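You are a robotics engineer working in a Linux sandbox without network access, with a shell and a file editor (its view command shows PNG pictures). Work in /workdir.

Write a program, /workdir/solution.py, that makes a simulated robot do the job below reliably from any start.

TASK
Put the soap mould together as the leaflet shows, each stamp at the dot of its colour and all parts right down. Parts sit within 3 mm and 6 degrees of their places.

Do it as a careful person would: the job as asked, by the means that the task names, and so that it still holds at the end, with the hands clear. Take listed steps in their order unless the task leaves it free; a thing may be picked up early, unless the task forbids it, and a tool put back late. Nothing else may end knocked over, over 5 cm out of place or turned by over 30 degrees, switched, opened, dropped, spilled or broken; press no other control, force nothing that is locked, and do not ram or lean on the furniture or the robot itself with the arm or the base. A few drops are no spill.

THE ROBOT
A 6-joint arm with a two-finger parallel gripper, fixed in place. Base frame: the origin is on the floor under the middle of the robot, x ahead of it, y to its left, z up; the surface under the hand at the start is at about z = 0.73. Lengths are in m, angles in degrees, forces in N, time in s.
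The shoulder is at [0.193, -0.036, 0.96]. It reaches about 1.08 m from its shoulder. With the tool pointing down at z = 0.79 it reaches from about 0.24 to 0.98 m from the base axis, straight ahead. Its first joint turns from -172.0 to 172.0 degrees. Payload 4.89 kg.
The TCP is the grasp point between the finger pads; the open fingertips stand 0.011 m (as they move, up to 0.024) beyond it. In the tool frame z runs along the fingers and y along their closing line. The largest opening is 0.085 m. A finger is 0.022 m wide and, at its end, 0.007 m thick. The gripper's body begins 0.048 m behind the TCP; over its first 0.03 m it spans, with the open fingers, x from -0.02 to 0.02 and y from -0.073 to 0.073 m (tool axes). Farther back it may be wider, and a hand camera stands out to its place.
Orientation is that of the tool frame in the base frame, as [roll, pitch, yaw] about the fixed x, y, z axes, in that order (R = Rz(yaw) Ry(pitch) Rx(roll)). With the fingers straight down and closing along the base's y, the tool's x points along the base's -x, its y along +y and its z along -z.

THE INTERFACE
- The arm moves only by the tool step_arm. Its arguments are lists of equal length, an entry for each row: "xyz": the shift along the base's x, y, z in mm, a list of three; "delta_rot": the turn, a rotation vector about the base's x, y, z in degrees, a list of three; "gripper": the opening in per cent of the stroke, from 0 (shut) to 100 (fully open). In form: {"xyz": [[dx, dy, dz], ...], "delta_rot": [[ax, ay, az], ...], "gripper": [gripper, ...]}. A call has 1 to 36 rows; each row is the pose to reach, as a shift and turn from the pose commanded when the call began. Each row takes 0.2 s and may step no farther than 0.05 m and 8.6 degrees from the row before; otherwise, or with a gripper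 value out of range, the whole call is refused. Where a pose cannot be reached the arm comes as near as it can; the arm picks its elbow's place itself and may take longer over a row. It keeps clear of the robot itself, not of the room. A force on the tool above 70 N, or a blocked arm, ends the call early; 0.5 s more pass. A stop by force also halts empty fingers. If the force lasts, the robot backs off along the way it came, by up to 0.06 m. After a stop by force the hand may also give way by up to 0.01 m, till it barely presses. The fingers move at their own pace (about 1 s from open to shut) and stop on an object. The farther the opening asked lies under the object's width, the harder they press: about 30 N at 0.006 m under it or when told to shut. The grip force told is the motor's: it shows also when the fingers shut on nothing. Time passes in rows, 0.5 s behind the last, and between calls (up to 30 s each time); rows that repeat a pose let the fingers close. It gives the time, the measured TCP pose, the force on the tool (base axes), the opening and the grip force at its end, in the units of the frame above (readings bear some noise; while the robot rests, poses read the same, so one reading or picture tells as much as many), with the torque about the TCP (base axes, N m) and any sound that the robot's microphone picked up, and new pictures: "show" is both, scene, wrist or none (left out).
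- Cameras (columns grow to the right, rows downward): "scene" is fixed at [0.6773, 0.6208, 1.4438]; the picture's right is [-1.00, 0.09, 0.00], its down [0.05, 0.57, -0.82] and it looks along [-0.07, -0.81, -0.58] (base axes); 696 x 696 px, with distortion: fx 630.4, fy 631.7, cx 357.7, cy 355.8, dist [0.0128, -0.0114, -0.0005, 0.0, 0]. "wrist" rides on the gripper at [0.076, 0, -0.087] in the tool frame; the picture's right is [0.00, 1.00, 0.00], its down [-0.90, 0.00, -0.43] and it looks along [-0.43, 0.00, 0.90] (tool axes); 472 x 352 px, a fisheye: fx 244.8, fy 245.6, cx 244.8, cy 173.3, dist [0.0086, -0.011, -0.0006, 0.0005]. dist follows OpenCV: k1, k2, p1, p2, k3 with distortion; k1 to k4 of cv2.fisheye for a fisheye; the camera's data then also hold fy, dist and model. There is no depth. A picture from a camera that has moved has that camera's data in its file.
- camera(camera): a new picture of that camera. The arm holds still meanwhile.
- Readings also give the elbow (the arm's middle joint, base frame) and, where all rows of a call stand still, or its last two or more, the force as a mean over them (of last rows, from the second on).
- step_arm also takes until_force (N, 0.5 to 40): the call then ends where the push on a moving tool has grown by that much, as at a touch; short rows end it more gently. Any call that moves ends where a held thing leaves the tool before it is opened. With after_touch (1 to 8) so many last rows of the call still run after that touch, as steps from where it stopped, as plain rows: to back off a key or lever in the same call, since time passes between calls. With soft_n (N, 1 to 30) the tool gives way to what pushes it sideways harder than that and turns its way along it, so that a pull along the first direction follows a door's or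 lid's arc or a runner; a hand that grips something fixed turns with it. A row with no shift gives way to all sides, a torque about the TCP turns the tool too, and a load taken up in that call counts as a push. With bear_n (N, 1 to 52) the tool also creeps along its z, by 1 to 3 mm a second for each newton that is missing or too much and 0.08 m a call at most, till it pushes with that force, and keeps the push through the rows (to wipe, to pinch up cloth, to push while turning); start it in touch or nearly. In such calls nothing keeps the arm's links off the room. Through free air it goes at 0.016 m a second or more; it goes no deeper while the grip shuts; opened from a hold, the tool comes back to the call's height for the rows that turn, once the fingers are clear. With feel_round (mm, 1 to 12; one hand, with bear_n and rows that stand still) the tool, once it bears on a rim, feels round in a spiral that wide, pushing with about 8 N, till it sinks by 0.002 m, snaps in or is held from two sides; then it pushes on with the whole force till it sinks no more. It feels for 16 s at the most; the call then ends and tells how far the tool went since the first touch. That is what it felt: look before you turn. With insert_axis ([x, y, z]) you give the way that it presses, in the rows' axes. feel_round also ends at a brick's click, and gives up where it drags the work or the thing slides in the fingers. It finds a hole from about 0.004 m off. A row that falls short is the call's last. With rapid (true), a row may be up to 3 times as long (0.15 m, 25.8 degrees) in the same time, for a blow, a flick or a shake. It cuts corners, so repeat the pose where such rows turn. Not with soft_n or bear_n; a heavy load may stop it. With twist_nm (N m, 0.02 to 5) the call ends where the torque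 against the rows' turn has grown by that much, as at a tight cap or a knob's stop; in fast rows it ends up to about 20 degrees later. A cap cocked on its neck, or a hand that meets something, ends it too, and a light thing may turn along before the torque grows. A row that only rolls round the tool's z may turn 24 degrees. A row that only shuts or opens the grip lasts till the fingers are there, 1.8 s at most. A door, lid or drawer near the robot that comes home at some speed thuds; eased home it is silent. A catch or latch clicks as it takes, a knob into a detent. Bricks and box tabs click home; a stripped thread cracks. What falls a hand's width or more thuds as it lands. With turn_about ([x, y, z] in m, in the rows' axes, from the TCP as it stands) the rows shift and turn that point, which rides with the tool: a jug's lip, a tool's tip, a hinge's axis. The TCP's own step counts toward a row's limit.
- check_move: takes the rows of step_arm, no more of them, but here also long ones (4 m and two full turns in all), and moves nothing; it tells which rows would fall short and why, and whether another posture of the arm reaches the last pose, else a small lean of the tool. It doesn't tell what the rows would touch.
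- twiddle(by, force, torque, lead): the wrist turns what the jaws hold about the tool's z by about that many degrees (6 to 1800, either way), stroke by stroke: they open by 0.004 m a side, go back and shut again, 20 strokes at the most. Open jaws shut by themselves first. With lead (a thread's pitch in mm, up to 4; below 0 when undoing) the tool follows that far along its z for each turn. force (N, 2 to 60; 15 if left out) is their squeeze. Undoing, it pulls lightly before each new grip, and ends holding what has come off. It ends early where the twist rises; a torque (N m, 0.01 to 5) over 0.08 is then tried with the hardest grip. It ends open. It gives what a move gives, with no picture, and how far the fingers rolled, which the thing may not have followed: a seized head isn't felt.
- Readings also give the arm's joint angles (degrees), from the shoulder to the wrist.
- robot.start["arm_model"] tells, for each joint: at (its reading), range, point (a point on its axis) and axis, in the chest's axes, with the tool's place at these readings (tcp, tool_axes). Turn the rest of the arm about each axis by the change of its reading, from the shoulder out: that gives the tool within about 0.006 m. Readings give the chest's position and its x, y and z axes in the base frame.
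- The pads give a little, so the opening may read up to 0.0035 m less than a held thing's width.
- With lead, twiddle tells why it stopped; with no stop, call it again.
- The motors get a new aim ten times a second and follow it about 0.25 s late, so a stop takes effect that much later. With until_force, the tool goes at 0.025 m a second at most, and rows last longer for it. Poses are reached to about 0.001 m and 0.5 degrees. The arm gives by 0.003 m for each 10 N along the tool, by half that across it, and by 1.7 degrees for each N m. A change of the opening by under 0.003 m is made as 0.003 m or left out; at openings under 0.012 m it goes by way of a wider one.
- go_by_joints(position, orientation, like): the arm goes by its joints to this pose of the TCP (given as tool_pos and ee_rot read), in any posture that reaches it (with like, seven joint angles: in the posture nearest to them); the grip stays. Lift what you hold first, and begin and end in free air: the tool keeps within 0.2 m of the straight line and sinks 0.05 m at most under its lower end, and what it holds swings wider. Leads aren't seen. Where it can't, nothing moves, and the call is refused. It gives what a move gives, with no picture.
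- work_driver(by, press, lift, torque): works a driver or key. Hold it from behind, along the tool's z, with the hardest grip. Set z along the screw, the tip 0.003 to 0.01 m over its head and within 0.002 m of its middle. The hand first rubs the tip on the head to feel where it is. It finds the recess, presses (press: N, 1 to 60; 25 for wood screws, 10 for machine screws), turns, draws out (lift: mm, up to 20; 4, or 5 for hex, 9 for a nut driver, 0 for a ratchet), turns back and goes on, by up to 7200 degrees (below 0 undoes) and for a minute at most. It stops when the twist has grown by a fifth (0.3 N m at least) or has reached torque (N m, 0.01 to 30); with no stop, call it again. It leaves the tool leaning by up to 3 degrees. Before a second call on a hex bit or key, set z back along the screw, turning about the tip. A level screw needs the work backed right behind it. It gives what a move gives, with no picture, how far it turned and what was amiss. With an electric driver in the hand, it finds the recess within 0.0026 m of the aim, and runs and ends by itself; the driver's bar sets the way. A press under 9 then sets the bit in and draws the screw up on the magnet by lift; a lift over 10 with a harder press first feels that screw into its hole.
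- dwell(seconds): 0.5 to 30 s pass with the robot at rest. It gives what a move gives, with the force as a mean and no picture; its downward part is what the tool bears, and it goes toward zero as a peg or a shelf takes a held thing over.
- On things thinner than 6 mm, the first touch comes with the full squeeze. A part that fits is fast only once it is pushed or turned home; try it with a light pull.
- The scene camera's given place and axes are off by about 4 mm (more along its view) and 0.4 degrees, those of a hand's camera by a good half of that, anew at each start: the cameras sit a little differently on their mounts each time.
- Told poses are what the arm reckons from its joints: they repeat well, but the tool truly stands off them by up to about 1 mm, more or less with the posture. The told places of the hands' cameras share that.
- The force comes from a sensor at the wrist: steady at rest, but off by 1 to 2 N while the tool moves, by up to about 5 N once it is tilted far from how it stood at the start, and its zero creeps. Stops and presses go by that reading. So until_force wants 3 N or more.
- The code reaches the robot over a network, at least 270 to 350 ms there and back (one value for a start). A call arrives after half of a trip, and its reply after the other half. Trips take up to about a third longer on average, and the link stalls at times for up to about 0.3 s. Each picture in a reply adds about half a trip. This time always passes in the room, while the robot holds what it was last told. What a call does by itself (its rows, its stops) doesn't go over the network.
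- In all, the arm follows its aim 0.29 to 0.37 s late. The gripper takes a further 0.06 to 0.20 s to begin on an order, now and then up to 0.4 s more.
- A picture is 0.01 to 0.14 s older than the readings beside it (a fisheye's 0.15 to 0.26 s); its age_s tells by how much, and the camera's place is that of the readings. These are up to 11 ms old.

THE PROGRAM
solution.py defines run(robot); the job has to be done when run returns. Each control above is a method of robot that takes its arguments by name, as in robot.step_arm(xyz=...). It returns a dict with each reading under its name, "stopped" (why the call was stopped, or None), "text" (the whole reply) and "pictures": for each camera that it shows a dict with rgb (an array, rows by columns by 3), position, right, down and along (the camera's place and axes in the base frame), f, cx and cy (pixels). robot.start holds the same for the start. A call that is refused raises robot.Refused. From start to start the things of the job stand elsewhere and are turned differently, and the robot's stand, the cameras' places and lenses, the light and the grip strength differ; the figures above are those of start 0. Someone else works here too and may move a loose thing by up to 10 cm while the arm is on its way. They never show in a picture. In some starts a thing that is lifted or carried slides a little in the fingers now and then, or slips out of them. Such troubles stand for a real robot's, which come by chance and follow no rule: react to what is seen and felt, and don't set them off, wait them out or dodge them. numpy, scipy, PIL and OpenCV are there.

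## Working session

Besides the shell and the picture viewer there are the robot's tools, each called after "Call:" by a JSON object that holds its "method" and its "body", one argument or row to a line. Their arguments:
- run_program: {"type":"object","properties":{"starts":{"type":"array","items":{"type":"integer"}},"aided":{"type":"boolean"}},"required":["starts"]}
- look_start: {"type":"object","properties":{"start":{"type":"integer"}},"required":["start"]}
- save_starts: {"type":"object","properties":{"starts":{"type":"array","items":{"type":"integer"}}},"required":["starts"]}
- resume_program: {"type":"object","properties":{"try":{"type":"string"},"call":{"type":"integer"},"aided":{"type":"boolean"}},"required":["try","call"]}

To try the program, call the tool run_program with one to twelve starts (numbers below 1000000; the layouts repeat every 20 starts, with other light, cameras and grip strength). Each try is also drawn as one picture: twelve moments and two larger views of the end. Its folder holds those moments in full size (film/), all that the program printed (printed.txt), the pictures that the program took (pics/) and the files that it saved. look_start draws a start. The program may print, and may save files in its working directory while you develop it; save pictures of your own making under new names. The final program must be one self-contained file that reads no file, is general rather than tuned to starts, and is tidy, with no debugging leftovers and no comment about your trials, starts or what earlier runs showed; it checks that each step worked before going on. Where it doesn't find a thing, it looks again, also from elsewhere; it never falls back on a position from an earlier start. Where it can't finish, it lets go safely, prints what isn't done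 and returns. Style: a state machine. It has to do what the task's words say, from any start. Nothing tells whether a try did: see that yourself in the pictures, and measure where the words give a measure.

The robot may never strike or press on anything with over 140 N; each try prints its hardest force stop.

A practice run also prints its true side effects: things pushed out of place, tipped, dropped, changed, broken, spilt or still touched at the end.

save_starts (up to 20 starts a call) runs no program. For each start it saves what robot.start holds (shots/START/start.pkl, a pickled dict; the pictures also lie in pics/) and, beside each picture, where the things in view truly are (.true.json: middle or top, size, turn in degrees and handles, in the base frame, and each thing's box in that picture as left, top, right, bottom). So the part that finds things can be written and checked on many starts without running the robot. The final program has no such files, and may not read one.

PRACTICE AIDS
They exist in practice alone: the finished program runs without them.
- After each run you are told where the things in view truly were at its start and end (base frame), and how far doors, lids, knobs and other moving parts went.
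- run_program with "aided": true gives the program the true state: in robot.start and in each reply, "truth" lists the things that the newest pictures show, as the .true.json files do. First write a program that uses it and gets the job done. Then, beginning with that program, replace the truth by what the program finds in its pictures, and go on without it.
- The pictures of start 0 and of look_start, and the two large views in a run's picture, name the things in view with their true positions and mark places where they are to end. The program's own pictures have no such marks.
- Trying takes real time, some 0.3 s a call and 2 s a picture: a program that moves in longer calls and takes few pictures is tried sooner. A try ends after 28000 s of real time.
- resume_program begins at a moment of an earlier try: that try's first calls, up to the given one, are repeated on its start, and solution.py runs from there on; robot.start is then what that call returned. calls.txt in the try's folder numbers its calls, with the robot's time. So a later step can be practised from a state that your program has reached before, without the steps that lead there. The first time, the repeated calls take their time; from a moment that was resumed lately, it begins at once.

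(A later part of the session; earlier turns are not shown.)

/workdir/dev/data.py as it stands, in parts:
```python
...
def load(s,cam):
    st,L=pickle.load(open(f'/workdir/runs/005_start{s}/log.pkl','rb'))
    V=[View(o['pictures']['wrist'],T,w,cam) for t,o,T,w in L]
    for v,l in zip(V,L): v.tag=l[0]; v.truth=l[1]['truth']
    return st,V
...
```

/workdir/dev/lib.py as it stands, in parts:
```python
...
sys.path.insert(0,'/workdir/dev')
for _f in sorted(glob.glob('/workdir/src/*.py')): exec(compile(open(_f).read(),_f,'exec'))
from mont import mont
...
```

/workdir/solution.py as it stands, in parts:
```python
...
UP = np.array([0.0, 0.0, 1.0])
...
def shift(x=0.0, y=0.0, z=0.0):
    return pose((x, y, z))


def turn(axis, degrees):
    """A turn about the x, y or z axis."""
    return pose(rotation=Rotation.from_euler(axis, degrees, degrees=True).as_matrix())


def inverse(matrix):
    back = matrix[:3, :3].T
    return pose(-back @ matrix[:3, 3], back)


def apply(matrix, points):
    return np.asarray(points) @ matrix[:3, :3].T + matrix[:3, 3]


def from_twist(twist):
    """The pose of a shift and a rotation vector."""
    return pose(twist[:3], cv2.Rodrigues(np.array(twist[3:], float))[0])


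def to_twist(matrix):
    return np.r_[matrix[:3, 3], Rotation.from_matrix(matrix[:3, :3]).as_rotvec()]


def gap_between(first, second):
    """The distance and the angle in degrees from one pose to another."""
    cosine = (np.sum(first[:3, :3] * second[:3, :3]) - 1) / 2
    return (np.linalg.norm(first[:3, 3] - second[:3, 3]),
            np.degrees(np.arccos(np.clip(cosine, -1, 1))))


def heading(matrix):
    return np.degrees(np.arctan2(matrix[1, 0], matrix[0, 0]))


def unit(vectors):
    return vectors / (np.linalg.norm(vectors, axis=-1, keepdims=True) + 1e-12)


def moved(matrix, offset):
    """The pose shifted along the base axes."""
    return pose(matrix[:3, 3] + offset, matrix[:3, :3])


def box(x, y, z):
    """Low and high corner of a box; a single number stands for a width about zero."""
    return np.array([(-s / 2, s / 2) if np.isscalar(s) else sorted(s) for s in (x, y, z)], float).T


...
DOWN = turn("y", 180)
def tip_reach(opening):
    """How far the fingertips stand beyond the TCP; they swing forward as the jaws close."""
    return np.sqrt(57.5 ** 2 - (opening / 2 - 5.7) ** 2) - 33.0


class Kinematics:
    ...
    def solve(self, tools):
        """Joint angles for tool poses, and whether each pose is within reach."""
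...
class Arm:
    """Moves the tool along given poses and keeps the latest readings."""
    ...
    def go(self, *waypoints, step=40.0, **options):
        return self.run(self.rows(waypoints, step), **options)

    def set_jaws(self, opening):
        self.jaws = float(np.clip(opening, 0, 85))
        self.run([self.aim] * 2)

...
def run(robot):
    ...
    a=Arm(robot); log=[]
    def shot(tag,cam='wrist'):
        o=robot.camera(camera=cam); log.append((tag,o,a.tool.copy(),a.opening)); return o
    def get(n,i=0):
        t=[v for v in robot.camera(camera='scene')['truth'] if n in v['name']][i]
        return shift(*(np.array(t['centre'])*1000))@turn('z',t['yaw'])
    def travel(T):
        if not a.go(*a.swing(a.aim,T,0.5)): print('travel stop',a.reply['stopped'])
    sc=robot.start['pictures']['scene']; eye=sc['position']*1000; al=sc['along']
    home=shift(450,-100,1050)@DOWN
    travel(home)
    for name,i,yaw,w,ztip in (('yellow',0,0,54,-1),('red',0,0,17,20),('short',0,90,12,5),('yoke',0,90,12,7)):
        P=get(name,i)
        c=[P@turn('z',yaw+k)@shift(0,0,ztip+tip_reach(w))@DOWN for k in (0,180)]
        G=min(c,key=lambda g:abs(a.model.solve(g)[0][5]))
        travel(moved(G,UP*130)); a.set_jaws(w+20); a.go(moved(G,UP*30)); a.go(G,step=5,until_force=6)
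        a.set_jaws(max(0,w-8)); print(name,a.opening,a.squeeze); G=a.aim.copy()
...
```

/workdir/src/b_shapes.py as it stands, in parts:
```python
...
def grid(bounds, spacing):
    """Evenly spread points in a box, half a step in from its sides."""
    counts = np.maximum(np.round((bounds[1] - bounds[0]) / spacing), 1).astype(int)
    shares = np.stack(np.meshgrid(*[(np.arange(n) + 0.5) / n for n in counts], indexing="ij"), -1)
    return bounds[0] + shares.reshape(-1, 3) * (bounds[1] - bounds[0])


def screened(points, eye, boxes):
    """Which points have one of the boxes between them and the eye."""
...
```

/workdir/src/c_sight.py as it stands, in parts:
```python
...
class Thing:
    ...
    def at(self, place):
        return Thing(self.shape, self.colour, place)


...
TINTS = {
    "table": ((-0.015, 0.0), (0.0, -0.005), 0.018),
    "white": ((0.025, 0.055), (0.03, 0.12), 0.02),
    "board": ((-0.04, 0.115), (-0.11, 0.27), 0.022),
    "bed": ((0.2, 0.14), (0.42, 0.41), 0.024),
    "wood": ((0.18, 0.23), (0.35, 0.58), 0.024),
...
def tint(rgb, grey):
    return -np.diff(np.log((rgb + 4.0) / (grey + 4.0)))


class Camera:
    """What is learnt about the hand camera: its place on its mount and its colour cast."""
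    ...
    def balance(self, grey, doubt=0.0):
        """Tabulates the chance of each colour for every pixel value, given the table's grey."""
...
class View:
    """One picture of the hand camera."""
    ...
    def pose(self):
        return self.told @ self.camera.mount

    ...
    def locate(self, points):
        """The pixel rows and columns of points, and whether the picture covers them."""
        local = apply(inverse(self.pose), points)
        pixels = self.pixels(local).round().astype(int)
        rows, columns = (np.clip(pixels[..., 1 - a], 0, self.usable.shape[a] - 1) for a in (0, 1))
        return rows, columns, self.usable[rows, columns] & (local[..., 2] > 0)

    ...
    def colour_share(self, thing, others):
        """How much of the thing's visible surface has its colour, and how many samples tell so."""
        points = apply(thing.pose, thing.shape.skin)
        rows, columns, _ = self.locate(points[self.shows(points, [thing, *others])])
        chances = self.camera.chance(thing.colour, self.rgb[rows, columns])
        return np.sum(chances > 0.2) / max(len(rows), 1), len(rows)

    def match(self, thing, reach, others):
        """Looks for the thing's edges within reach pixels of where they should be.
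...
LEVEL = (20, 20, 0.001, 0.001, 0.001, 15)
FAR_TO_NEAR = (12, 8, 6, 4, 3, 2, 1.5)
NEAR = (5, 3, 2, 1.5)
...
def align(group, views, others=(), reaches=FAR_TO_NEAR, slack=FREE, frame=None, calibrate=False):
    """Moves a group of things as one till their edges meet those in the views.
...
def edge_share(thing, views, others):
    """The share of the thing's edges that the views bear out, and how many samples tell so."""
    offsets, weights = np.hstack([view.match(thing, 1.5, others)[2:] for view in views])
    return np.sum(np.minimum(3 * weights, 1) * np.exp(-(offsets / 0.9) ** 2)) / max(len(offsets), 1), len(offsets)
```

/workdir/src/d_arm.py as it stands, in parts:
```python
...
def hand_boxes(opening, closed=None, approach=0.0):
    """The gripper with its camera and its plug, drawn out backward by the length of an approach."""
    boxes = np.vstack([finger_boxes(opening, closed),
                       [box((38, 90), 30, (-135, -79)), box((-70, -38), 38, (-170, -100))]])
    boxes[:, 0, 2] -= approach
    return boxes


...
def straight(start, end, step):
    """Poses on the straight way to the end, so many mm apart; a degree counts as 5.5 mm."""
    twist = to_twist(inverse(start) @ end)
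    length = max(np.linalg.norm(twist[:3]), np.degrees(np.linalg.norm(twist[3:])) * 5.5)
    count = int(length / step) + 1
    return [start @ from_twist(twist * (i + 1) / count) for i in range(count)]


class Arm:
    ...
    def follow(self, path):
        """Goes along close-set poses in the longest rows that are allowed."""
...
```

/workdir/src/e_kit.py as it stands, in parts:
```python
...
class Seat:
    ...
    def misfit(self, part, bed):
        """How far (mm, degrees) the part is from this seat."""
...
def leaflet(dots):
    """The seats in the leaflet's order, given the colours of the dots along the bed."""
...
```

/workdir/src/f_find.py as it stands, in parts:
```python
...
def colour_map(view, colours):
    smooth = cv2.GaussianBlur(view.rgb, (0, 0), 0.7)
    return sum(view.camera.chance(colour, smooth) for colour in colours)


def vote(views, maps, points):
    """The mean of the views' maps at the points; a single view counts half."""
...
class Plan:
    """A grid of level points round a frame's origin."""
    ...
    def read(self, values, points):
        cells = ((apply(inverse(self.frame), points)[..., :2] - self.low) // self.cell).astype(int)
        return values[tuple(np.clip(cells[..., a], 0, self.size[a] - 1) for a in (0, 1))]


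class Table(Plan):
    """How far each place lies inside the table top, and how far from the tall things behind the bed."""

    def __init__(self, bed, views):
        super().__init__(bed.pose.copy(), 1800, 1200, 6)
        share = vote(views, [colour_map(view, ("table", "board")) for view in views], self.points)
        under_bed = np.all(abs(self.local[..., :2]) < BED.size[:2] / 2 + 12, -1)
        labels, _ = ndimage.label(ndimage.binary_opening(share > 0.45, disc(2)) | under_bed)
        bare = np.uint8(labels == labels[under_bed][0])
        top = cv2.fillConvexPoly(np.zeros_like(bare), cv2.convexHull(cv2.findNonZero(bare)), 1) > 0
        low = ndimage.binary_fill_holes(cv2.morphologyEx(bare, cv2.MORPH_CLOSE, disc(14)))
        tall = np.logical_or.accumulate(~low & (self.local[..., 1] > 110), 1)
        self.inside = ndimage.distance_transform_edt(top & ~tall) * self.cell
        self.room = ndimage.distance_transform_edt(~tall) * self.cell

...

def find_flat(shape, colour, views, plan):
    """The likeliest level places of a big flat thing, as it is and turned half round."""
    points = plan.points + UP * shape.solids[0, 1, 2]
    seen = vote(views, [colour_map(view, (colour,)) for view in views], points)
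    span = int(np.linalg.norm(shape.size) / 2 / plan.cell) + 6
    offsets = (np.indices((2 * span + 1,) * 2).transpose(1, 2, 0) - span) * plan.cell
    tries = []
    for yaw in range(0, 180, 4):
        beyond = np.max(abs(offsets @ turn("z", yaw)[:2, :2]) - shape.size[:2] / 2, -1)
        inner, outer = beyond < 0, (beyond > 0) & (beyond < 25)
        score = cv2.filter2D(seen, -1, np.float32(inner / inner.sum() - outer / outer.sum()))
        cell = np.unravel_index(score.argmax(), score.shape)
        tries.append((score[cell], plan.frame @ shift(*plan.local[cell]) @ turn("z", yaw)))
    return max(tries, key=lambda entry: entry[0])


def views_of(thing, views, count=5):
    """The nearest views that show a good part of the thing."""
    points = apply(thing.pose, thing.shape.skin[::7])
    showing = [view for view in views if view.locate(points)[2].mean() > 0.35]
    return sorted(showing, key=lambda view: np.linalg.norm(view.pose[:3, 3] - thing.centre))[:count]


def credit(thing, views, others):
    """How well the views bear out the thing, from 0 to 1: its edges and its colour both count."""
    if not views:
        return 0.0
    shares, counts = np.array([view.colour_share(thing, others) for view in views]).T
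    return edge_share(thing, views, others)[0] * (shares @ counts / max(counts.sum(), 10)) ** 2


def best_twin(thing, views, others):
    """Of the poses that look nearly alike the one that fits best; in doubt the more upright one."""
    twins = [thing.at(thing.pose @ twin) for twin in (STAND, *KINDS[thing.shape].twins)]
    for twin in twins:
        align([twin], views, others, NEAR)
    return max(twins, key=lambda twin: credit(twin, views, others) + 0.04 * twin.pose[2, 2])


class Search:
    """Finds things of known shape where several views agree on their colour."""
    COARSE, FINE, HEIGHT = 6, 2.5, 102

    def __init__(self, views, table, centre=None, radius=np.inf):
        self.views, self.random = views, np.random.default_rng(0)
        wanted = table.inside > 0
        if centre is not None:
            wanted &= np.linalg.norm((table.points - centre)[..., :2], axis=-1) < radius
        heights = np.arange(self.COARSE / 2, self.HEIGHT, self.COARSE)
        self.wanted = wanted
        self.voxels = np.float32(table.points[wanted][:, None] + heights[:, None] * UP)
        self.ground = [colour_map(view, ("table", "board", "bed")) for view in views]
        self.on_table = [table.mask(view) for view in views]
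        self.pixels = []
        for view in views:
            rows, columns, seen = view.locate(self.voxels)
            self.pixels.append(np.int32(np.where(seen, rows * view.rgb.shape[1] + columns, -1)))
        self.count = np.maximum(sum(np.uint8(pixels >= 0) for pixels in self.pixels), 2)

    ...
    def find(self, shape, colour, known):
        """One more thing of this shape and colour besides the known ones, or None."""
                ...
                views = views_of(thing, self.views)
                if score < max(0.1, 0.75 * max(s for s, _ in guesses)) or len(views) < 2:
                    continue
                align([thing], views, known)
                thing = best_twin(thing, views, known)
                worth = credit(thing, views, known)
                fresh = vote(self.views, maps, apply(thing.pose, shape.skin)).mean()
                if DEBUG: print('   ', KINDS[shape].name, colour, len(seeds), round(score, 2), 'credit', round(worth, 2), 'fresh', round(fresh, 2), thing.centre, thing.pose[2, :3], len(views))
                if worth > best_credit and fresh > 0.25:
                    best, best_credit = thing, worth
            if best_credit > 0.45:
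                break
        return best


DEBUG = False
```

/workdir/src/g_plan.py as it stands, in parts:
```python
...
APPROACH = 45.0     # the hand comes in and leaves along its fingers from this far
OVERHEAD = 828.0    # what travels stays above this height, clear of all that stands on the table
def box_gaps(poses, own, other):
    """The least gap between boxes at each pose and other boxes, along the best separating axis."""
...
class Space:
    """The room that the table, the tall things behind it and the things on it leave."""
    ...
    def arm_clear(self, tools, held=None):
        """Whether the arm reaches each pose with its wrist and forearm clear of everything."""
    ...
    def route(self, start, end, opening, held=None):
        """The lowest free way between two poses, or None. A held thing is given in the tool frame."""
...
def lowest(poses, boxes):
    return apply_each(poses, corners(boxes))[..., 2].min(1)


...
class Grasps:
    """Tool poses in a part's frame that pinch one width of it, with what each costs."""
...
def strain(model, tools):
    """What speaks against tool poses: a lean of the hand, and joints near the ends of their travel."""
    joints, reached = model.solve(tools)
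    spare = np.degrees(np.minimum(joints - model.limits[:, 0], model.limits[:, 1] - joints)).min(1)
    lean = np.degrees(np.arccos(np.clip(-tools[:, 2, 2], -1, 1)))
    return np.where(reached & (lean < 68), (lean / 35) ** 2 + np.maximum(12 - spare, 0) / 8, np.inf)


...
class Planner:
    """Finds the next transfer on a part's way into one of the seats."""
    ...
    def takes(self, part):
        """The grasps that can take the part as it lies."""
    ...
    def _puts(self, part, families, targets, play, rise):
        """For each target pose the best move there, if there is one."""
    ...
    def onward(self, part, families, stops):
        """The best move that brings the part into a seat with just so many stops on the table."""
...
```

```bash
cd /workdir && ls runs/005_start3/pics | head -4; head -c 400 runs/005_start3/calls.txt; df -h . | tail -1; python3 - <<'E'
s=open('/workdir/src/f_find.py').read()
s=s.replace('''    def __init__(self, bed, views):
        super().__init__(bed.pose.copy(), 1800, 1200, 6)
''','''    def __init__(self, frame, views):
        super().__init__(frame, 1800, 1200, 6)
''')
a=s.index('def find_flat'); b=s.index('def views_of')
s=s[:a]+'''def flat_places(shape, colours, views, plan, count=1):
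    """The likeliest level places of a big flat thing, but for a half turn, each with its score."""
    seen = vote(views, [colour_map(view, colours) for view in views], plan.points + UP * shape.solids[0, 1, 2])
    span = int(np.linalg.norm(shape.size) / 2 / plan.cell) + 6
    offsets = (np.indices((2 * span + 1,) * 2).transpose(1, 2, 0) - span) * plan.cell
    yaws, scores, places = range(0, 180, 3), [], []
    for yaw in yaws:
        beyond = np.max(abs(offsets @ turn("z", yaw)[:2, :2]) - shape.size[:2] / 2, -1)
        inner, outer = beyond < 0, (beyond > 0) & (beyond < 25)
        scores.append(cv2.filter2D(seen, -1, np.float32(inner / inner.sum() - outer / outer.sum())))
    scores = np.array(scores)
    for _ in range(count):
        yaw, row, column = np.unravel_index(scores.argmax(), scores.shape)
        places.append((scores.max(), plan.frame @ shift(*plan.local[row, column]) @ turn("z", yaws[yaw])))
        scores[:, np.linalg.norm(plan.local - plan.local[row, column], axis=-1) < shape.size[:2].min()] = -1
    return places


def find_boards(views, table, known):
    """The two boards, told apart by their racks."""
    fits = []
    for _, place in flat_places(WALL_BOARD, ("board",), views, table, 2):
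        tries = [Thing(shape, "board", place @ half) for shape in (STAMP_BOARD, WALL_BOARD) for half in HALF_TURNS]
        near = views_of(tries[0], views)
        for board in tries * bool(near):
            align([board], near, known, slack=LEVEL)
        fits.append([(credit(board, near, known), board) for board in tries])
    pairs = [pair for pair in itertools.product(*fits) if pair[0][1].shape is not pair[1][1].shape]
    return [board for worth, board in max(pairs, key=lambda pair: pair[0][0] + pair[1][0]) if worth > 0.05]


def read_dots(bed, views):
    """How well the bed's dots match the stamps' colours, and in which order they do so best."""
    spots = apply(bed.pose, [grid(box(6, 6, 0), 2) + (x, DOT_Y, BED_TOP) for x in POCKETS])
    hues = unit(np.array([np.mean(TINTS[colour][:2], 0) for colour in STAMP_COLOURS]))
    likeness, count = np.zeros((4, 4)), np.full((4, 1), 1e-9)
    for view in views:
        rows, columns, seen = view.locate(spots)
        tints = tint(view.rgb[rows, columns].mean(1), view.camera.grey)
        weights = seen.all(1)[:, None] * np.linalg.norm(tints, axis=1, keepdims=True)
        likeness, count = likeness + weights * (unit(tints) @ hues.T), count + weights
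    return max((np.mean((likeness / count)[range(4), order]), [STAMP_COLOURS[i] for i in order])
               for order in itertools.permutations(range(4)))


'''+s[b:]
a=s.index('def best_twin'); b=s.index('class Search')
s=s[:a]+'''def support_gap(thing, others):
    """How far the thing floats above all that could carry it; negative where it sinks in."""
    gaps = [box_gaps((inverse(other.pose) @ thing.pose)[None], thing.shape.solids, other.shape.boxes)[0]
            for other in others]
    return min([lowest(thing.pose[None], thing.shape.solids)[0] - TABLE_Z, *gaps])


def best_twin(thing, views, others):
    """Of the poses that look nearly alike the one that fits best; in doubt the more upright one."""
    twins = [thing.at(thing.pose @ twin) for twin in (STAND, *KINDS[thing.shape].twins)]
    for twin in twins:
        align([twin], views, others, NEAR)
    return max(twins, key=lambda twin: credit(twin, views, others) + 0.05 * twin.pose[2, 2]
               + 0.06 * np.clip(support_gap(twin, others) + 1.5, -4, 0))


def confirmed(thing, views, others, slack=(3, 3, 3, 5, 5, 5)):
    """The thing with its pose refined if the views show it about where it is expected, else None."""
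    thing, views = thing.at(thing.pose), views_of(thing, views)
    if not views or any(other.shape is thing.shape and np.linalg.norm(other.centre - thing.centre) < 8
                        for other in others):
        return None
    align([thing], views, others, NEAR, slack)
    return thing if credit(thing, views, others) > 0.28 else None


'''+s[b:]
s=s.replace("if worth > best_credit and fresh > 0.25:","if worth > best_credit and fresh > 0.25 and support_gap(thing, known) < 12:")
s=s.replace('''    def __init__(self, views, table, centre=None, radius=np.inf):
        self.views, self.random = views, np.random.default_rng(0)
        wanted = table.inside > 0
        if centre is not None:
            wanted &= np.linalg.norm((table.points - centre)[..., :2], axis=-1) < radius
        heights = np.arange(self.COARSE / 2, self.HEIGHT, self.COARSE)
        self.wanted = wanted
        self.voxels = np.float32(table.points[wanted][:, None] + heights[:, None] * UP)
''','''    def __init__(self, views, table, random):
        self.views, self.random, self.wanted = views, random, table.inside > 0
        heights = np.arange(table.cell / 2, self.HEIGHT, table.cell)
        self.voxels = np.float32(table.points[self.wanted][:, None] + heights[:, None] * UP)
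''').replace("COARSE, FINE, HEIGHT = 6, 2.5, 102","FINE, HEIGHT = 2.5, 102")
open('/workdir/src/f_find.py','w').write(s)

s=open('/workdir/src/c_sight.py').read()
s=s.replace('''        local = apply(inverse(self.pose), points)
        pixels = self.pixels(local).round().astype(int)
''','''        return self.locate_local(apply(inverse(self.pose), points))

    def locate_local(self, local):
        pixels = self.pixels(local).round().astype(int)
''')
open('/workdir/src/c_sight.py','w').write(s)

s=open('/workdir/src/g_plan.py').read()
s+='''

# ---------------------------------------------------------------- where to look from

class Outlooks:
    """Tool poses from which the camera sees given points; it picks them to complement each other."""
    LEANS = np.array([turn("z", toward) @ turn("y", lean) @ turn("z", spin) @ DOWN
                      for lean in (0, 14, 28, 42) for toward in range(0, 360, 45 if lean else 360)
                      for spin in range(0, 360, 30)])
    NEED = np.array([1.0, 1.0, 0.7, 0.3, 0.1])

    def __init__(self, space, sample, eye, points, aims, distance, random):
        ray = (self.LEANS @ eye)[:, :3, :3] @ unit(np.array([0, -0.29, 1]))
        tools = moved(self.LEANS, -(self.LEANS @ eye)[:, :3, 3] - distance * ray)
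        tools = np.concatenate([moved(tools, aim) for aim in aims])
        tools = moved(tools, UP * np.maximum(OVERHEAD - 12 - lowest(tools, hand_boxes(85)), 0)[:, None])
        tools = random.permutation(tools[np.isfinite(strain(space.model, tools))])[:900]
        self.tools = tools[(space.gaps(tools, hand_boxes(85)) > 12) & space.arm_clear(tools)]
        self.model, self.points = space.model, points
        eyes = self.tools @ eye
        rays = points - eyes[:, None, :3, 3]
        covered = sample.locate_local(rays @ eyes[:, :3, :3])[2]
        for thing in space.things if len(aims) == 1 else ():
            local = apply(inverse(thing.pose), np.broadcast_to(points, rays.shape).reshape(-1, 3))
            covered &= ~screened(local, local - rays.reshape(-1, 3) @ thing.pose[:3, :3],
                                 thing.shape.boxes).reshape(covered.shape)
        self.worth = covered * np.minimum(distance / np.linalg.norm(rays, axis=2), 1) ** 1.5
        self.rays, self.novelty = unit(rays), np.ones(covered.shape)
        self.times_seen = np.zeros(len(points), int)

    def pick(self, start, spin=None):
        """The most telling pose still left, not too far from start; spin asks for an angle of the last joint."""
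        joints = self.model.solve(self.tools)[0]
        far = abs(joints - self.model.solve(start)[0]) @ (0, 0, 0, 0.1, 0.1, 0.15)
        if spin is not None:
            far = (joints[:, 5] - np.radians(spin)) ** 2 * 4
        need = self.NEED[np.minimum(self.times_seen, len(self.NEED) - 1)]
        best = np.argmax((self.worth * self.novelty) @ need * np.exp(-far - strain(self.model, self.tools) / 4))
        seen = self.worth[best] > 0.3
        apart = np.linalg.norm(self.rays - self.rays[best], axis=2) / 0.7
        self.novelty = np.where(seen, np.minimum(self.novelty, apart), self.novelty)
        self.times_seen += seen
        return self.tools[best]
'''
open('/workdir/src/g_plan.py','w').write(s)
E
cat > src/h_job.py <<'E'


# ---------------------------------------------------------------- the job

GUARD = 6.0                 # N: a push that ends a careful move
SEATED = (1.8, 3.5)         # mm, degrees: what counts as sitting in its seat
MOST_SETBACKS = 45
BED_COLOURS = ("bed", "wood", *STAMP_COLOURS)


class Setback(Exception):
    """A step did not work out."""


class Job:
    """The state machine. Each state is a method that does one step, checks it and returns the next state."""

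    def __init__(self, robot):
        self.robot, self.arm, self.camera = robot, Arm(robot), Camera()
        self.sample = View(robot.start["pictures"]["wrist"], self.arm.tool, 85, self.camera)
        self.eye = inverse(self.arm.tool) @ self.sample.pose
        self.random = np.random.default_rng(0)
        self.bed = self.table = self.frame = None
        self.boards, self.loose, self.seats = [], [], []
        self.part = self.move = None        # the part in work and its planned transfer
        self.held = None                    # the part in the hand, in the tool frame
        self.views = []                     # the latest views of the part in work
        self.setbacks = self.in_a_row = 0

    def run(self):
        state = self.find_bed
        while state:
            try:
                state = state()
            except (Setback, self.robot.Refused) as trouble:
                print(f"{state.__name__}: {trouble}")
                self.setbacks, self.in_a_row = self.setbacks + 1, self.in_a_row + 1
                if state == self.give_up:
                    return
                state = self.recover if self.setbacks < MOST_SETBACKS and self.in_a_row < 14 else self.give_up

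    # ------------------------------------------------ what is known

    @property
    def mould(self):
        return [self.bed] + [seat.part for seat in self.seats if seat.part] if self.bed else []

    @property
    def others(self):
        """Everything on the table but the part in work."""
        return [thing for thing in self.mould + self.boards + self.loose if thing is not self.part]

    def space(self, *more):
        return Space(self.arm.model, self.table, self.others + list(more))

    def open_seats(self, part=None):
        """The empty seats of the leaflet's current step that the part fits."""
        empty = [seat for seat in self.seats if not seat.part]
        return [seat for seat in empty if seat.step == empty[0].step
                and (part is None or (seat.shape, seat.colour) == (part.shape, part.colour))]

    def planner(self):
        return Planner(self.space(), self.bed, self.open_seats(self.part), 0.7 * self.in_a_row, self.random)

    # ------------------------------------------------ looking and moving

    def look(self):
        picture = self.robot.camera(camera="wrist")["pictures"]["wrist"]
        return View(picture, self.arm.tool, self.arm.opening, self.camera)

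    def look_at(self, thing, distance=185, spins=(None, None)):
        """Views of a thing from different sides."""
        skin = apply(thing.pose, thing.shape.skin)
        points = self.random.choice(skin[skin[:, 2] >= np.median(skin[:, 2])], 24)
        space = self.space()
        space.things = [other for other in space.things if other is not thing]
        outlooks = Outlooks(space, self.sample, self.eye, points, [points.mean(0)], distance, self.random)
        views = []
        self.open_hand()
        for spin in spins:
            self.travel(outlooks.pick(self.arm.aim, spin))
            views.append(self.look())
        return views

    def look_round(self, count):
        """Views that together cover the table."""
        points = apply(self.frame, grid(box(1300, (-300, 260), 20), 45))
        if self.table:
            points = points[self.table.read(self.table.inside, points) > 0]
        aims = apply(self.frame, grid(box(1200, (-250, 150), 0), 100))
        outlooks = Outlooks(self.space(), self.sample, self.eye, points, aims, 330, self.random)
        tools = [outlooks.pick(self.arm.aim, 0) for _ in range(count)]
        tools.sort(key=lambda tool: apply(inverse(self.frame), tool[:3, 3])[0])
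        if gap_between(tools[0], self.arm.aim)[0] > gap_between(tools[-1], self.arm.aim)[0]:
            tools.reverse()
        views = []
        self.open_hand()
        for tool in tools:
            self.travel(tool)
            views.append(self.look())
        return views

    def open_hand(self):
        if self.arm.jaws < 85:
            self.rise()
            self.arm.set_jaws(85)

    def floor_of(self, tools):
        """The height of the lowest point of the hand and its load."""
        floors = lowest(tools, hand_boxes(self.arm.jaws))
        return np.minimum(floors, lowest(tools @ self.held.pose, self.held.shape.solids)) if self.held else floors

    def rise(self):
        height = self.arm.aim[2, 3] + OVERHEAD - self.floor_of(self.arm.aim[None])[0]
        if height > self.arm.aim[2, 3]:
            self.expect(self.arm.go(self.space().raised(self.arm.aim, height), step=25), "stopped while rising")

    def travel(self, goal):
        """Goes to the goal over everything, and feels its way down where it ends among things."""
        lying = [self.part] if self.part and not self.held else []
        opening = self.move.width if self.held else self.arm.jaws
        path = self.space(*lying).route(self.arm.aim, goal, opening, self.held)
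        if path is None:
            raise Setback("no free way")
        high = np.flatnonzero(self.floor_of(path) > OVERHEAD - 14)
        split = high[-1] + 1 if len(high) else 0
        self.expect(self.arm.follow(path[:split]), "stopped on the way")
        self.expect(self.arm.run(path[split:], until_force=GUARD), "touched something on the way down")

    def expect(self, arrived, trouble):
        """Raises a setback if the held part is gone or a move ended early."""
        if self.held and self.arm.opening < (self.move.width + self.arm.jaws) / 2:
            self.held = None
            raise Setback(f"the {KINDS[self.part.shape].name} slipped out of the fingers")
        if not arrived:
            raise Setback(f"{trouble} ({self.arm.reply['stopped']})")

    def follow_bed(self, views, others, slack=LEVEL):
        """Refines the place of the bed with all that sits on it; says whether the views bear it out."""
        group = [thing.at(thing.pose) for thing in self.mould]
        align(group, views, others, (8, *NEAR), slack)
        shares, counts = np.array([edge_share(thing, views, [*others, *(t for t in group if t is not thing)])
                                   for thing in group]).T
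        if DEBUG: print('   bed', round(shares @ counts / max(counts.sum(), 1), 2), counts.sum(), to_twist(inverse(self.bed.pose) @ group[0].pose) * [1, 1, 1, 57, 57, 57])
        if shares @ counts < max(0.42 * counts.sum(), 40):
            return False
        for thing, refined in zip(self.mould, group):
            thing.pose = refined.pose
        return True

    def refind_bed(self, views):
        """Looks for a bed that has been moved, with all that sits on it."""
        place = flat_places(BED, BED_COLOURS, views, Plan(self.bed.pose, 720, 600, 4))[0][1]
        place = min((place @ half for half in HALF_TURNS), key=lambda p: gap_between(p, self.bed.pose)[1])
        motion = place @ inverse(self.bed.pose)
        for thing in self.mould:
            thing.pose = motion @ thing.pose
        return self.follow_bed(views_of(self.bed, views), [])

    def measure_held(self, view):
        """Updates how the part sits in the fingers from a view."""
        tool, before = self.arm.tool, self.held.at(self.arm.tool @ self.held.pose)
        frame = tool @ shift(z=tip_reach(self.move.width) - 6)
        best = before.at(before.pose)
        align([best], [view], (), NEAR, (0.5, 0.3, 0.3, 0.5, 0.7, 0.5), frame)
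        worth = credit(best, [view], ()) + 0.06
        if DEBUG: print('   held', round(worth - .06, 2), to_twist(inverse(frame) @ best.pose @ inverse(before.pose) @ frame) * [1, 1, 1, 57, 57, 57])
        starts = [(0, 0, 0)] + [(0, z, pitch) for z in (0, 5) for pitch in (-12, 12)] * (worth < 0.55)
        for x, z, pitch in starts:
            slid = before.at(frame @ shift(x, 0, z) @ turn("y", pitch) @ inverse(frame) @ before.pose)
            align([slid], [view], (), FAR_TO_NEAR, (6, 0.3, 6, 0.7, 10, 0.7), frame)
            if credit(slid, [view], ()) > worth:
                best, worth = slid, credit(slid, [view], ())
                if DEBUG: print('   slid', round(worth, 2), to_twist(inverse(frame) @ best.pose @ inverse(before.pose) @ frame) * [1, 1, 1, 57, 57, 57])
        self.held.pose = inverse(tool) @ best.pose

    def tool_for(self, place, height=0.0):
        """The tool pose that holds the part so high over a place."""
        return moved(place, UP * height) @ inverse(self.held.pose)

    def let_go(self, play):
        self.part.pose, self.held = self.arm.tool @ self.held.pose, None
        self.arm.set_jaws(self.move.width + play)
        self.expect(self.arm.go(self.arm.aim @ shift(z=-APPROACH), step=12), "stopped while drawing back")

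    # ------------------------------------------------ states

    def find_bed(self):
        self.bed = None
        for bearing in np.roll((-45, 0, -90, 45, 90), -self.in_a_row):
            around = turn("z", bearing)
            self.travel(around @ shift(430, 0, 1080) @ turn("y", -25) @ DOWN)
            plan = Plan(around @ shift(700, 0, TABLE_Z), 900, 1200, 6)
            score, place = flat_places(BED, BED_COLOURS, [self.look()], plan)[0]
            if DEBUG: print('   bed', score, place[:3, 3], heading(place))
            if score > 0.55:
                self.bed = Thing(BED, "bed", place)
                return self.calibrate
        raise Setback("the mould bed is not in sight")

    def calibrate(self):
        bed = self.bed
        self.frame = min((bed.pose @ half for half in HALF_TURNS), key=lambda p: -p[:2, 1] @ p[:2, 3])
        views = self.look_at(bed, 230, spins=(-100, 0, 100))
        beside = apply(self.frame, np.vstack([grid(box(280, y, 0), 6) for y in ((-170, -85), (85, 120))]))
        pixels = [view.rgb[rows[seen], columns[seen]] for view in views for rows, columns, seen in [view.locate(beside)]]
        self.camera.balance(np.median(np.vstack(pixels), 0))
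        self.camera.mount = np.eye(4)
        bed.pose = flat_places(BED, BED_COLOURS, views, Plan(self.frame, 600, 420, 3))[0][1]
        align([bed], views, (), (12, 8, 6, 5, 4, 3, 3, 2, 2, 1.5, 1.5), LEVEL, calibrate=True)
        bed.pose = max((bed.pose @ half for half in HALF_TURNS), key=lambda p: read_dots(bed.at(p), views))
        align([bed], views, (), (2, 1.5, 1.5), LEVEL, calibrate=True)
        likeness, dots = read_dots(bed, views)
        if DEBUG: print('   cal', [round(credit(bed, [view], ()), 2) for view in views], likeness, dots, to_twist(self.camera.mount), self.camera.grey)
        if min(credit(bed, [view], ()) for view in views) < 0.45 or likeness < 0.8:
            raise Setback("the bed is not seen clearly")
        self.seats = leaflet(dots)
        return self.survey

    def survey(self):
        earlier, self.part = self.loose, None
        views = self.look_round(12 if self.table is None else 10)
        self.table = self.table or Table(self.frame, views)
        if not self.follow_bed(views_of(self.bed, views), []) and not self.refind_bed(views):
            raise Setback("the bed is not seen clearly")
        self.check_seats(views)
        self.boards, self.loose = find_boards(views, self.table, self.mould), []
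        racks = [Thing(shape, colour, board.pose @ place) for board in self.boards if board.shape is STAMP_BOARD
                 for shape, colour, place in RACK_PLACES]
        search = Search(views, self.table, self.random)
        for shape, colour, count in KIT:
            expected = [thing for thing in racks + earlier if (thing.shape, thing.colour) == (shape, colour)]
            while sum((thing.shape, thing.colour) == (shape, colour) for thing in self.others) < count:
                if expected:
                    thing = expected.pop(0)
                    found = confirmed(thing, views, self.others, (1, 1, 0.1, 0.5, 0.5, 1) if thing in racks else (3, 3, 3, 5, 5, 5))
                elif not (found := search.find(shape, colour, self.others)):
                    break
                self.loose += [found] if found else []
        return self.choose

    def check_seats(self, views):
        """Takes the parts off the list that the views show not to sit in their seats."""
        for seat in self.seats:
            if not seat.part:
                continue
            others, near = [thing for thing in self.mould if thing is not seat.part], views_of(seat.part, views)
            seen = confirmed(seat.part, near, others, (1, 1, 1, 1.5, 1.5, 1.5))
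            shares = [view.colour_share(seat.part, others) for view in near]
            missing = sum(n for _, n in shares) > 60 and sum(n * (share - 0.4) for share, n in shares) < 0
            if DEBUG and (not seen or np.any(np.array(seat.misfit(seen, self.bed)) > (1.2, 2))): print('   seat', seat.name, seen and np.array(seat.misfit(seen, self.bed)), np.array(shares).T)
            if missing or seen and np.any(np.array(seat.misfit(seen, self.bed)) > (2.6, 5)):
                print(f"the {seat.name} does not sit right")
                seat.part = None

    def choose(self):
        """Takes up the part of the leaflet's current step that is easiest to bring into its seat."""
        if not self.open_seats():
            return self.final_check
        wanted = [part for part in self.loose if self.open_seats(part)]
        if not wanted:
            raise Setback(f"no {self.open_seats()[0].name} is in sight")
        for stops in range(3):
            costs = []
            for self.part in wanted:
                planner = self.planner()
                move = planner.onward(self.part, planner.takes(self.part), stops)
                costs.append(move.cost if move else np.inf)
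            self.part = wanted[np.argmin(costs)]
            if np.isfinite(min(costs)):
                break
        return self.inspect

    def inspect(self):
        part = self.part
        self.views = self.look_at(part)
        align([part], self.views, self.others, (8, 6, *NEAR), (3, 3, 3, 4, 4, 4))
        if part.shape is STAMP:
            part.pose = best_twin(part, self.views, self.others).pose
        worth = credit(part, self.views, self.others)
        if DEBUG: print('   inspect', KINDS[part.shape].name, round(worth, 2), part.centre, part.pose[2, :3])
        if worth < 0.3:
            raise Setback(f"the {KINDS[part.shape].name} is not where it was")
        self.move = self.planner().plan(part)
        if not self.move:
            raise Setback(f"no way to take the {KINDS[part.shape].name}")
        return self.pick

    def pick(self):
        part, move, arm = self.part, self.move, self.arm
        self.rise()
        arm.set_jaws(move.opening)
        self.travel(part.pose @ move.grasp @ shift(z=-APPROACH))
        view = self.look()
        if confirmed(part, [view], self.others) is None:
            raise Setback(f"the {KINDS[part.shape].name} is not where it was")
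        align([part], [*self.views, view], self.others, (3, 2, 1.5), (1, 1, 1, 2, 2, 2))
        grasp = part.pose @ move.grasp
        arm.run([grasp @ shift(z=-APPROACH + 5), *straight(grasp @ shift(z=5 - APPROACH), grasp, 5)], until_force=GUARD)
        self.expect(gap_between(arm.tool, grasp)[0] < 2.5, "the fingers met something")
        arm.set_jaws(move.width - 8)
        if DEBUG: print('   grip', move.width, arm.opening, arm.squeeze, arm.force, to_twist(inverse(grasp) @ arm.tool) * [1, 1, 1, 57, 57, 57])
        if abs(arm.opening - move.width + 0.5) > 2.5:
            arm.set_jaws(move.opening)
            raise Setback(f"the fingers did not close on the {KINDS[part.shape].name}")
        missed = to_twist(inverse(arm.tool) @ grasp) * (1, 0, 1, 0, 1, 0)
        self.held = part.at(from_twist(missed) @ inverse(move.grasp))
        return self.lift

    def lift(self):
        racked = self.part.shape in (PIN, DIVIDER) and self.part.pose[2, 2] > 0.9
        way = self.part.pose[:3, 2] * 35 if racked else UP * 18
        self.expect(self.arm.go(moved(self.arm.aim, way), step=5, until_force=20), "the part does not come up")
        self.rise()
        return self.carry

    def carry(self):
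        """Checks how the part sits in the fingers and brings it over the place where it goes."""
        self.measure_held(self.look())
        move = self.move
        grasps = [Grasps(inverse(self.held.pose)[None], np.zeros(1), move.width, move.opening)]
        if self.in_a_row or self.planner()._puts(self.part, grasps, move.target[None], 6, 20)[0] is None:
            move = self.planner().plan(self.part, grasps)
            if not move:
                raise Setback("no place to put the part down")
            self.move = move
        if not move.seat:
            return self.set_down
        self.spin = inverse(self.bed.pose @ move.seat.place) @ move.target
        self.travel(self.tool_for(move.target, KINDS[self.part.shape].entry + 30))
        return self.insert

    def set_down(self):
        """Stands the part on the table, to be taken anew."""
        target = self.move.target
        self.travel(self.tool_for(target, 20))
        self.measure_held(self.look())
        self.expect(self.arm.go(self.tool_for(target, 12), step=5, until_force=GUARD), "the place is not free")
        self.arm.go(self.tool_for(target, -3), step=1.5, until_force=4)
        height = (self.arm.tool @ self.held.pose)[2, 3] - target[2, 3]
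        if DEBUG: print('   down', height, self.arm.force)
        self.expect(height < 5, "the place is not free")
        self.let_go(16)
        return self.inspect

    def insert(self):
        seat, entry, arm = self.move.seat, KINDS[self.part.shape].entry, self.arm
        for height in (entry + 7, entry + 4):
            view = self.look()
            self.measure_held(view)
            if not self.follow_bed([view], [self.held.at(arm.tool @ self.held.pose)], (5, 5, 0.001, 0.001, 0.001, 3)):
                raise Setback("the bed is not where it was")
            target = self.bed.pose @ seat.place @ self.spin
            self.expect(arm.go(self.tool_for(target, height), step=5, until_force=GUARD), "the way down is not free")
        arm.go(self.tool_for(target, -2), step=3, until_force=8)
        self.expect(True, "")
        height = (arm.tool @ self.held.pose)[2, 3] - target[2, 3]
        if DEBUG: print('   in', round(height, 2), arm.force, arm.moment, to_twist(inverse(target) @ arm.tool @ self.held.pose) * [1, 1, 1, 57, 57, 57])
        if height > 2.2:
            raise Setback(f"the {seat.name} stopped {height:.0f} mm short of its seat")
        self.let_go(6)
        return self.verify

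    def verify(self):
        part, seat = self.part, self.move.seat
        views = [self.look(), *self.look_at(part, spins=(None,))]
        self.follow_bed(views, [part], (2, 2, 0.001, 0.001, 0.001, 1))
        seen = confirmed(part, views, self.others, (1, 1, 1, 1.5, 1.5, 1.5))
        if DEBUG: print('   verify', seat.name, seen and np.array(seat.misfit(seen, self.bed)), seen and round(credit(seen, views, self.others), 2))
        if not seen or np.any(np.array(seat.misfit(seen, self.bed)) > SEATED):
            raise Setback(f"the {seat.name} does not sit right")
        part.pose = self.bed.pose @ seat.place @ self.spin
        self.loose.remove(part)
        seat.part, self.part, self.in_a_row = part, None, 0
        return self.choose

    def final_check(self):
        views = self.look_at(self.bed, 250, spins=(None,) * 4)
        if not self.follow_bed(views, []):
            raise Setback("the bed is not where it was")
        self.check_seats(views)
        if self.open_seats():
            raise Setback("the mould is not complete")
        self.rise()
        print("The mould is put together.")
        return None

    def recover(self):
        """Gets the hand clear after a setback and takes up the work again."""
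        if self.held:
            self.expect(self.arm.go(moved(self.arm.aim, UP * 10), step=5) or True, "")
            self.rise()
            return self.carry
        self.open_hand()
        self.rise()
        return self.survey if self.seats else self.find_bed

    def give_up(self):
        print("Not done:", ", ".join(seat.name for seat in self.seats if not seat.part) or "the whole mould")
        return None


def run(robot):
    Job(robot).run()
E
sed -i 's/_raised/raised/g' src/g_plan.py
cat > dev/hook.py <<'E'


import pickle, time, traceback
DEBUG = True
np.set_printoptions(suppress=True, precision=2, linewidth=170)
_print = print
_log = open('log.txt', 'w')
def print(*a):
    t = ' '.join(map(str, a)); _log.write(t + '\n'); _log.flush()
    if not t.startswith(' '): _print(t[:160])
class Spy:
    def __init__(s, robot):
        s.r = robot; s.start = robot.start; s.Refused = robot.Refused; s.f = open('log.pkl', 'wb'); s.n = 0; s.pics = 0; s.clock = 0
        pickle.dump(robot.start, s.f)
    def __getattr__(s, name):
        def call(**k):
            o = getattr(s.r, name)(**k); s.n += 1; c = dict(o); s.clock = o.get('clock', s.clock); j = s.job
            if o.get('pictures'):
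                s.pics += 1
                c['pictures'] = {n: dict(p, rgb=cv2.imencode('.png', p['rgb'])[1]) for n, p in o['pictures'].items()}
            snap = dict(things=[(KINDS[t.shape].name, t.colour, t.pose.copy(), t is j.part) for t in j.mould + j.boards + j.loose], held=j.held and j.held.pose.copy(),
                        mount=j.camera.mount, grey=j.camera.grey, state=s.state, tool=j.arm.tool, opening=j.arm.opening)
            pickle.dump((name, k, c, snap), s.f); s.f.flush()
            return o
        return call
def run(robot):
    spy = Spy(robot); job = spy.job = Job(spy)
    def wrap(name):
        f = getattr(job, name)
        def g():
            spy.state = name
            if name == STOP: raise SystemExit
            print(' >', name, 'call', spy.n, 'pic', spy.pics, 't', round(spy.clock), 'cpu', round(time.process_time()), (job.part.colour + ' ' + KINDS[job.part.shape].name) if job.part else '')
            return f()
        g.__name__ = name; setattr(job, name, g)
    for name in STATES.split(): wrap(name)
    try: job.run()
    except SystemExit: pass
    except Exception: print(traceback.format_exc()[-150:]); _log.write(traceback.format_exc())
    print('end calls', spy.n, 'pics', spy.pics, 't', round(spy.clock), 'cpu', round(time.process_time()), 'loose', len(job.loose))
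    pickle.dump(('end', {}, {}, dict(things=[(KINDS[t.shape].name, t.colour, t.pose.copy(), False) for t in job.mould + job.boards + job.loose])), spy.f); spy.f.close()
STATES = 'find_bed calibrate survey choose inspect pick lift carry set_down insert verify final_check recover give_up'
E
cat > dev/build.py <<'E'
import glob,sys,re
s=''.join(open(f).read() for f in sorted(glob.glob('/workdir/src/*.py')))
if 'final' in sys.argv:
    s=''.join(l for l in s.splitlines(True) if not re.match(r'\s*if DEBUG\b',l)).replace('\n\nDEBUG = False\n','')
else:
    s+=open('/workdir/dev/hook.py').read()+'STOP = %r\n'%(sys.argv[1] if len(sys.argv)>1 else '')
compile(s,'solution.py','exec'); open('/workdir/solution.py','w').write(s); print(len(s.splitlines()),'lines')
E
python3 dev/build.py choose
```

```text
000_scene.json
000_scene.png
000_wrist.json
000_wrist.png
1 3.5 s step_arm
2 3.8 s camera
3 7.9 s step_arm
4 8.2 s camera
5 15.3 s step_arm
6 15.7 s camera
7 19.7 s step_arm
8 20.0 s camera
9 23.0 s step_arm
10 23.4 s camera
11 26.0 s step_arm
12 26.4 s camera
13 29.4 s step_arm
14 29.7 s camera
15 32.3 s step_arm
16 32.6 s camera
17 35.8 s step_arm
18 36.1 s camera
19 38.7 s step_arm
20 39.0 s camera
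21 41.8 s step_arm
22 42.2 s camera
23 44.7 s step_ar/dev/vda        252G  1.8G   80G   3% /
1763 lines
```

Call:
{"method": "run_program", "body": {
  "starts": [0]
}}

```text
start 0: the program ran to its end; ended at 0 s after 0 calls; force stops 0; side effects: none; picture: runs/007_start0/film.png
truly, at the start (base frame, m): soap mould bed middle [0.536, -0.333, 0.741], turned -133.0 degrees; purple soap stamp middle [0.205, -0.549, 0.749], turned -25.0 degrees; green soap stamp middle [0.285, -0.34, 0.747], turned -65.0 degrees; yellow soap stamp middle [0.296, -0.458, 0.749], turned -45.0 degrees; pink soap stamp middle [0.147, -0.457, 0.749], turned -150.0 degrees; long mould wall middle [0.86, -0.007, 0.761], turned 102.0 degrees; short mould wall middle [0.676, -0.116, 0.762], turned -25.0 degrees; brass yoke middle [0.506, -0.147, 0.746], turned 177.0 degrees; long mould wall middle [0.746, -0.066, 0.764], turned -41.0 degrees; short mould wall middle [0.732, -0.341, 0.75], turned -85.0 degrees; brass yoke middle [0.823, -0.217, 0.752], turned 0.0 degrees; white divider middle [0.368, -0.502, 0.77], turned -135.0 degrees; white divider middle [0.322, -0.548, 0.77], turned -135.0 degrees; white divider middle [0.276, -0.594, 0.77], turned -135.0 degrees; red locking pin middle [0.436, -0.547, 0.777], turned -135.0 degrees; red locking pin middle [0.398, -0.585, 0.777], turned -135.0 degrees
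truly, at the end (base frame, m): soap mould bed middle [0.536, -0.333, 0.741], turned -133.0 degrees; purple soap stamp middle [0.205, -0.549, 0.749], turned -25.0 degrees; green soap stamp middle [0.285, -0.34, 0.747], turned -65.0 degrees; yellow soap stamp middle [0.296, -0.458, 0.749], turned -45.0 degrees; pink soap stamp middle [0.147, -0.457, 0.749], turned -150.0 degrees; long mould wall middle [0.86, -0.007, 0.761], turned 102.0 degrees; short mould wall middle [0.676, -0.116, 0.762], turned -25.0 degrees; brass yoke middle [0.506, -0.147, 0.746], turned 177.0 degrees; long mould wall middle [0.746, -0.066, 0.764], turned -41.0 degrees; short mould wall middle [0.732, -0.341, 0.75], turned -85.0 degrees; brass yoke middle [0.823, -0.217, 0.752], turned 0.0 degrees; white divider middle [0.368, -0.502, 0.77], turned -135.0 degrees; white divider middle [0.322, -0.548, 0.77], turned -135.0 degrees; white divider middle [0.276, -0.594, 0.77], turned -135.0 degrees; red locking pin middle [0.436, -0.547, 0.777], turned -135.0 degrees; red locking pin middle [0.398, -0.585, 0.777], turned -135.0 degrees
find_bed: no free way
find_bed: no free way
find_bed: no free way
find_bed: no free way
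find_bed: no free way
find_bed: no free way
find_bed: no free way
find_bed: no free way
find_bed: no free way
find_bed: no free way
find_bed: no free way
find_bed: no free way
find_bed: no free way
find_bed: no free way
Not done: the whole mould
end calls 0 pics 0 t 0 cpu 1 loose 0
```

```bash
cd /workdir && wc -l src/*; d=$(ls -d runs/* | tail -1); cut -c1-200 $d/log.txt | head -40
```

```text
   99 src/a_geometry.py
  166 src/b_shapes.py
  238 src/c_sight.py
  172 src/d_arm.py
   93 src/e_kit.py
  235 src/f_find.py
  313 src/g_plan.py
  404 src/h_job.py
 1720 total
 > find_bed call 0 pic 0 t 0 cpu 1 
find_bed: no free way
 > recover call 0 pic 0 t 0 cpu 1 
 > find_bed call 0 pic 0 t 0 cpu 1 
find_bed: no free way
 > recover call 0 pic 0 t 0 cpu 1 
 > find_bed call 0 pic 0 t 0 cpu 1 
find_bed: no free way
 > recover call 0 pic 0 t 0 cpu 1 
 > find_bed call 0 pic 0 t 0 cpu 1 
find_bed: no free way
 > recover call 0 pic 0 t 0 cpu 1 
 > find_bed call 0 pic 0 t 0 cpu 1 
find_bed: no free way
 > recover call 0 pic 0 t 0 cpu 1 
 > find_bed call 0 pic 0 t 0 cpu 1 
find_bed: no free way
 > recover call 0 pic 0 t 0 cpu 1 
 > find_bed call 0 pic 0 t 0 cpu 1 
find_bed: no free way
 > recover call 0 pic 0 t 0 cpu 1 
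 > find_bed call 0 pic 0 t 0 cpu 1 
find_bed: no free way
 > recover call 0 pic 0 t 0 cpu 1 
 > find_bed call 0 pic 0 t 0 cpu 1 
find_bed: no free way
 > recover call 0 pic 0 t 0 cpu 1 
 > find_bed call 0 pic 0 t 0 cpu 1 
find_bed: no free way
 > recover call 0 pic 0 t 0 cpu 1 
 > find_bed call 0 pic 0 t 0 cpu 1 
find_bed: no free way
 > recover call 0 pic 0 t 0 cpu 1 
 > find_bed call 0 pic 0 t 0 cpu 1 
find_bed: no free way
 > recover call 0 pic 0 t 0 cpu 1 
 > find_bed call 0 pic 0 t 0 cpu 1 
find_bed: no free way
 > recover call 0 pic 0 t 0 cpu 1 
 > find_bed call 0 pic 0 t 0 cpu 1 
```

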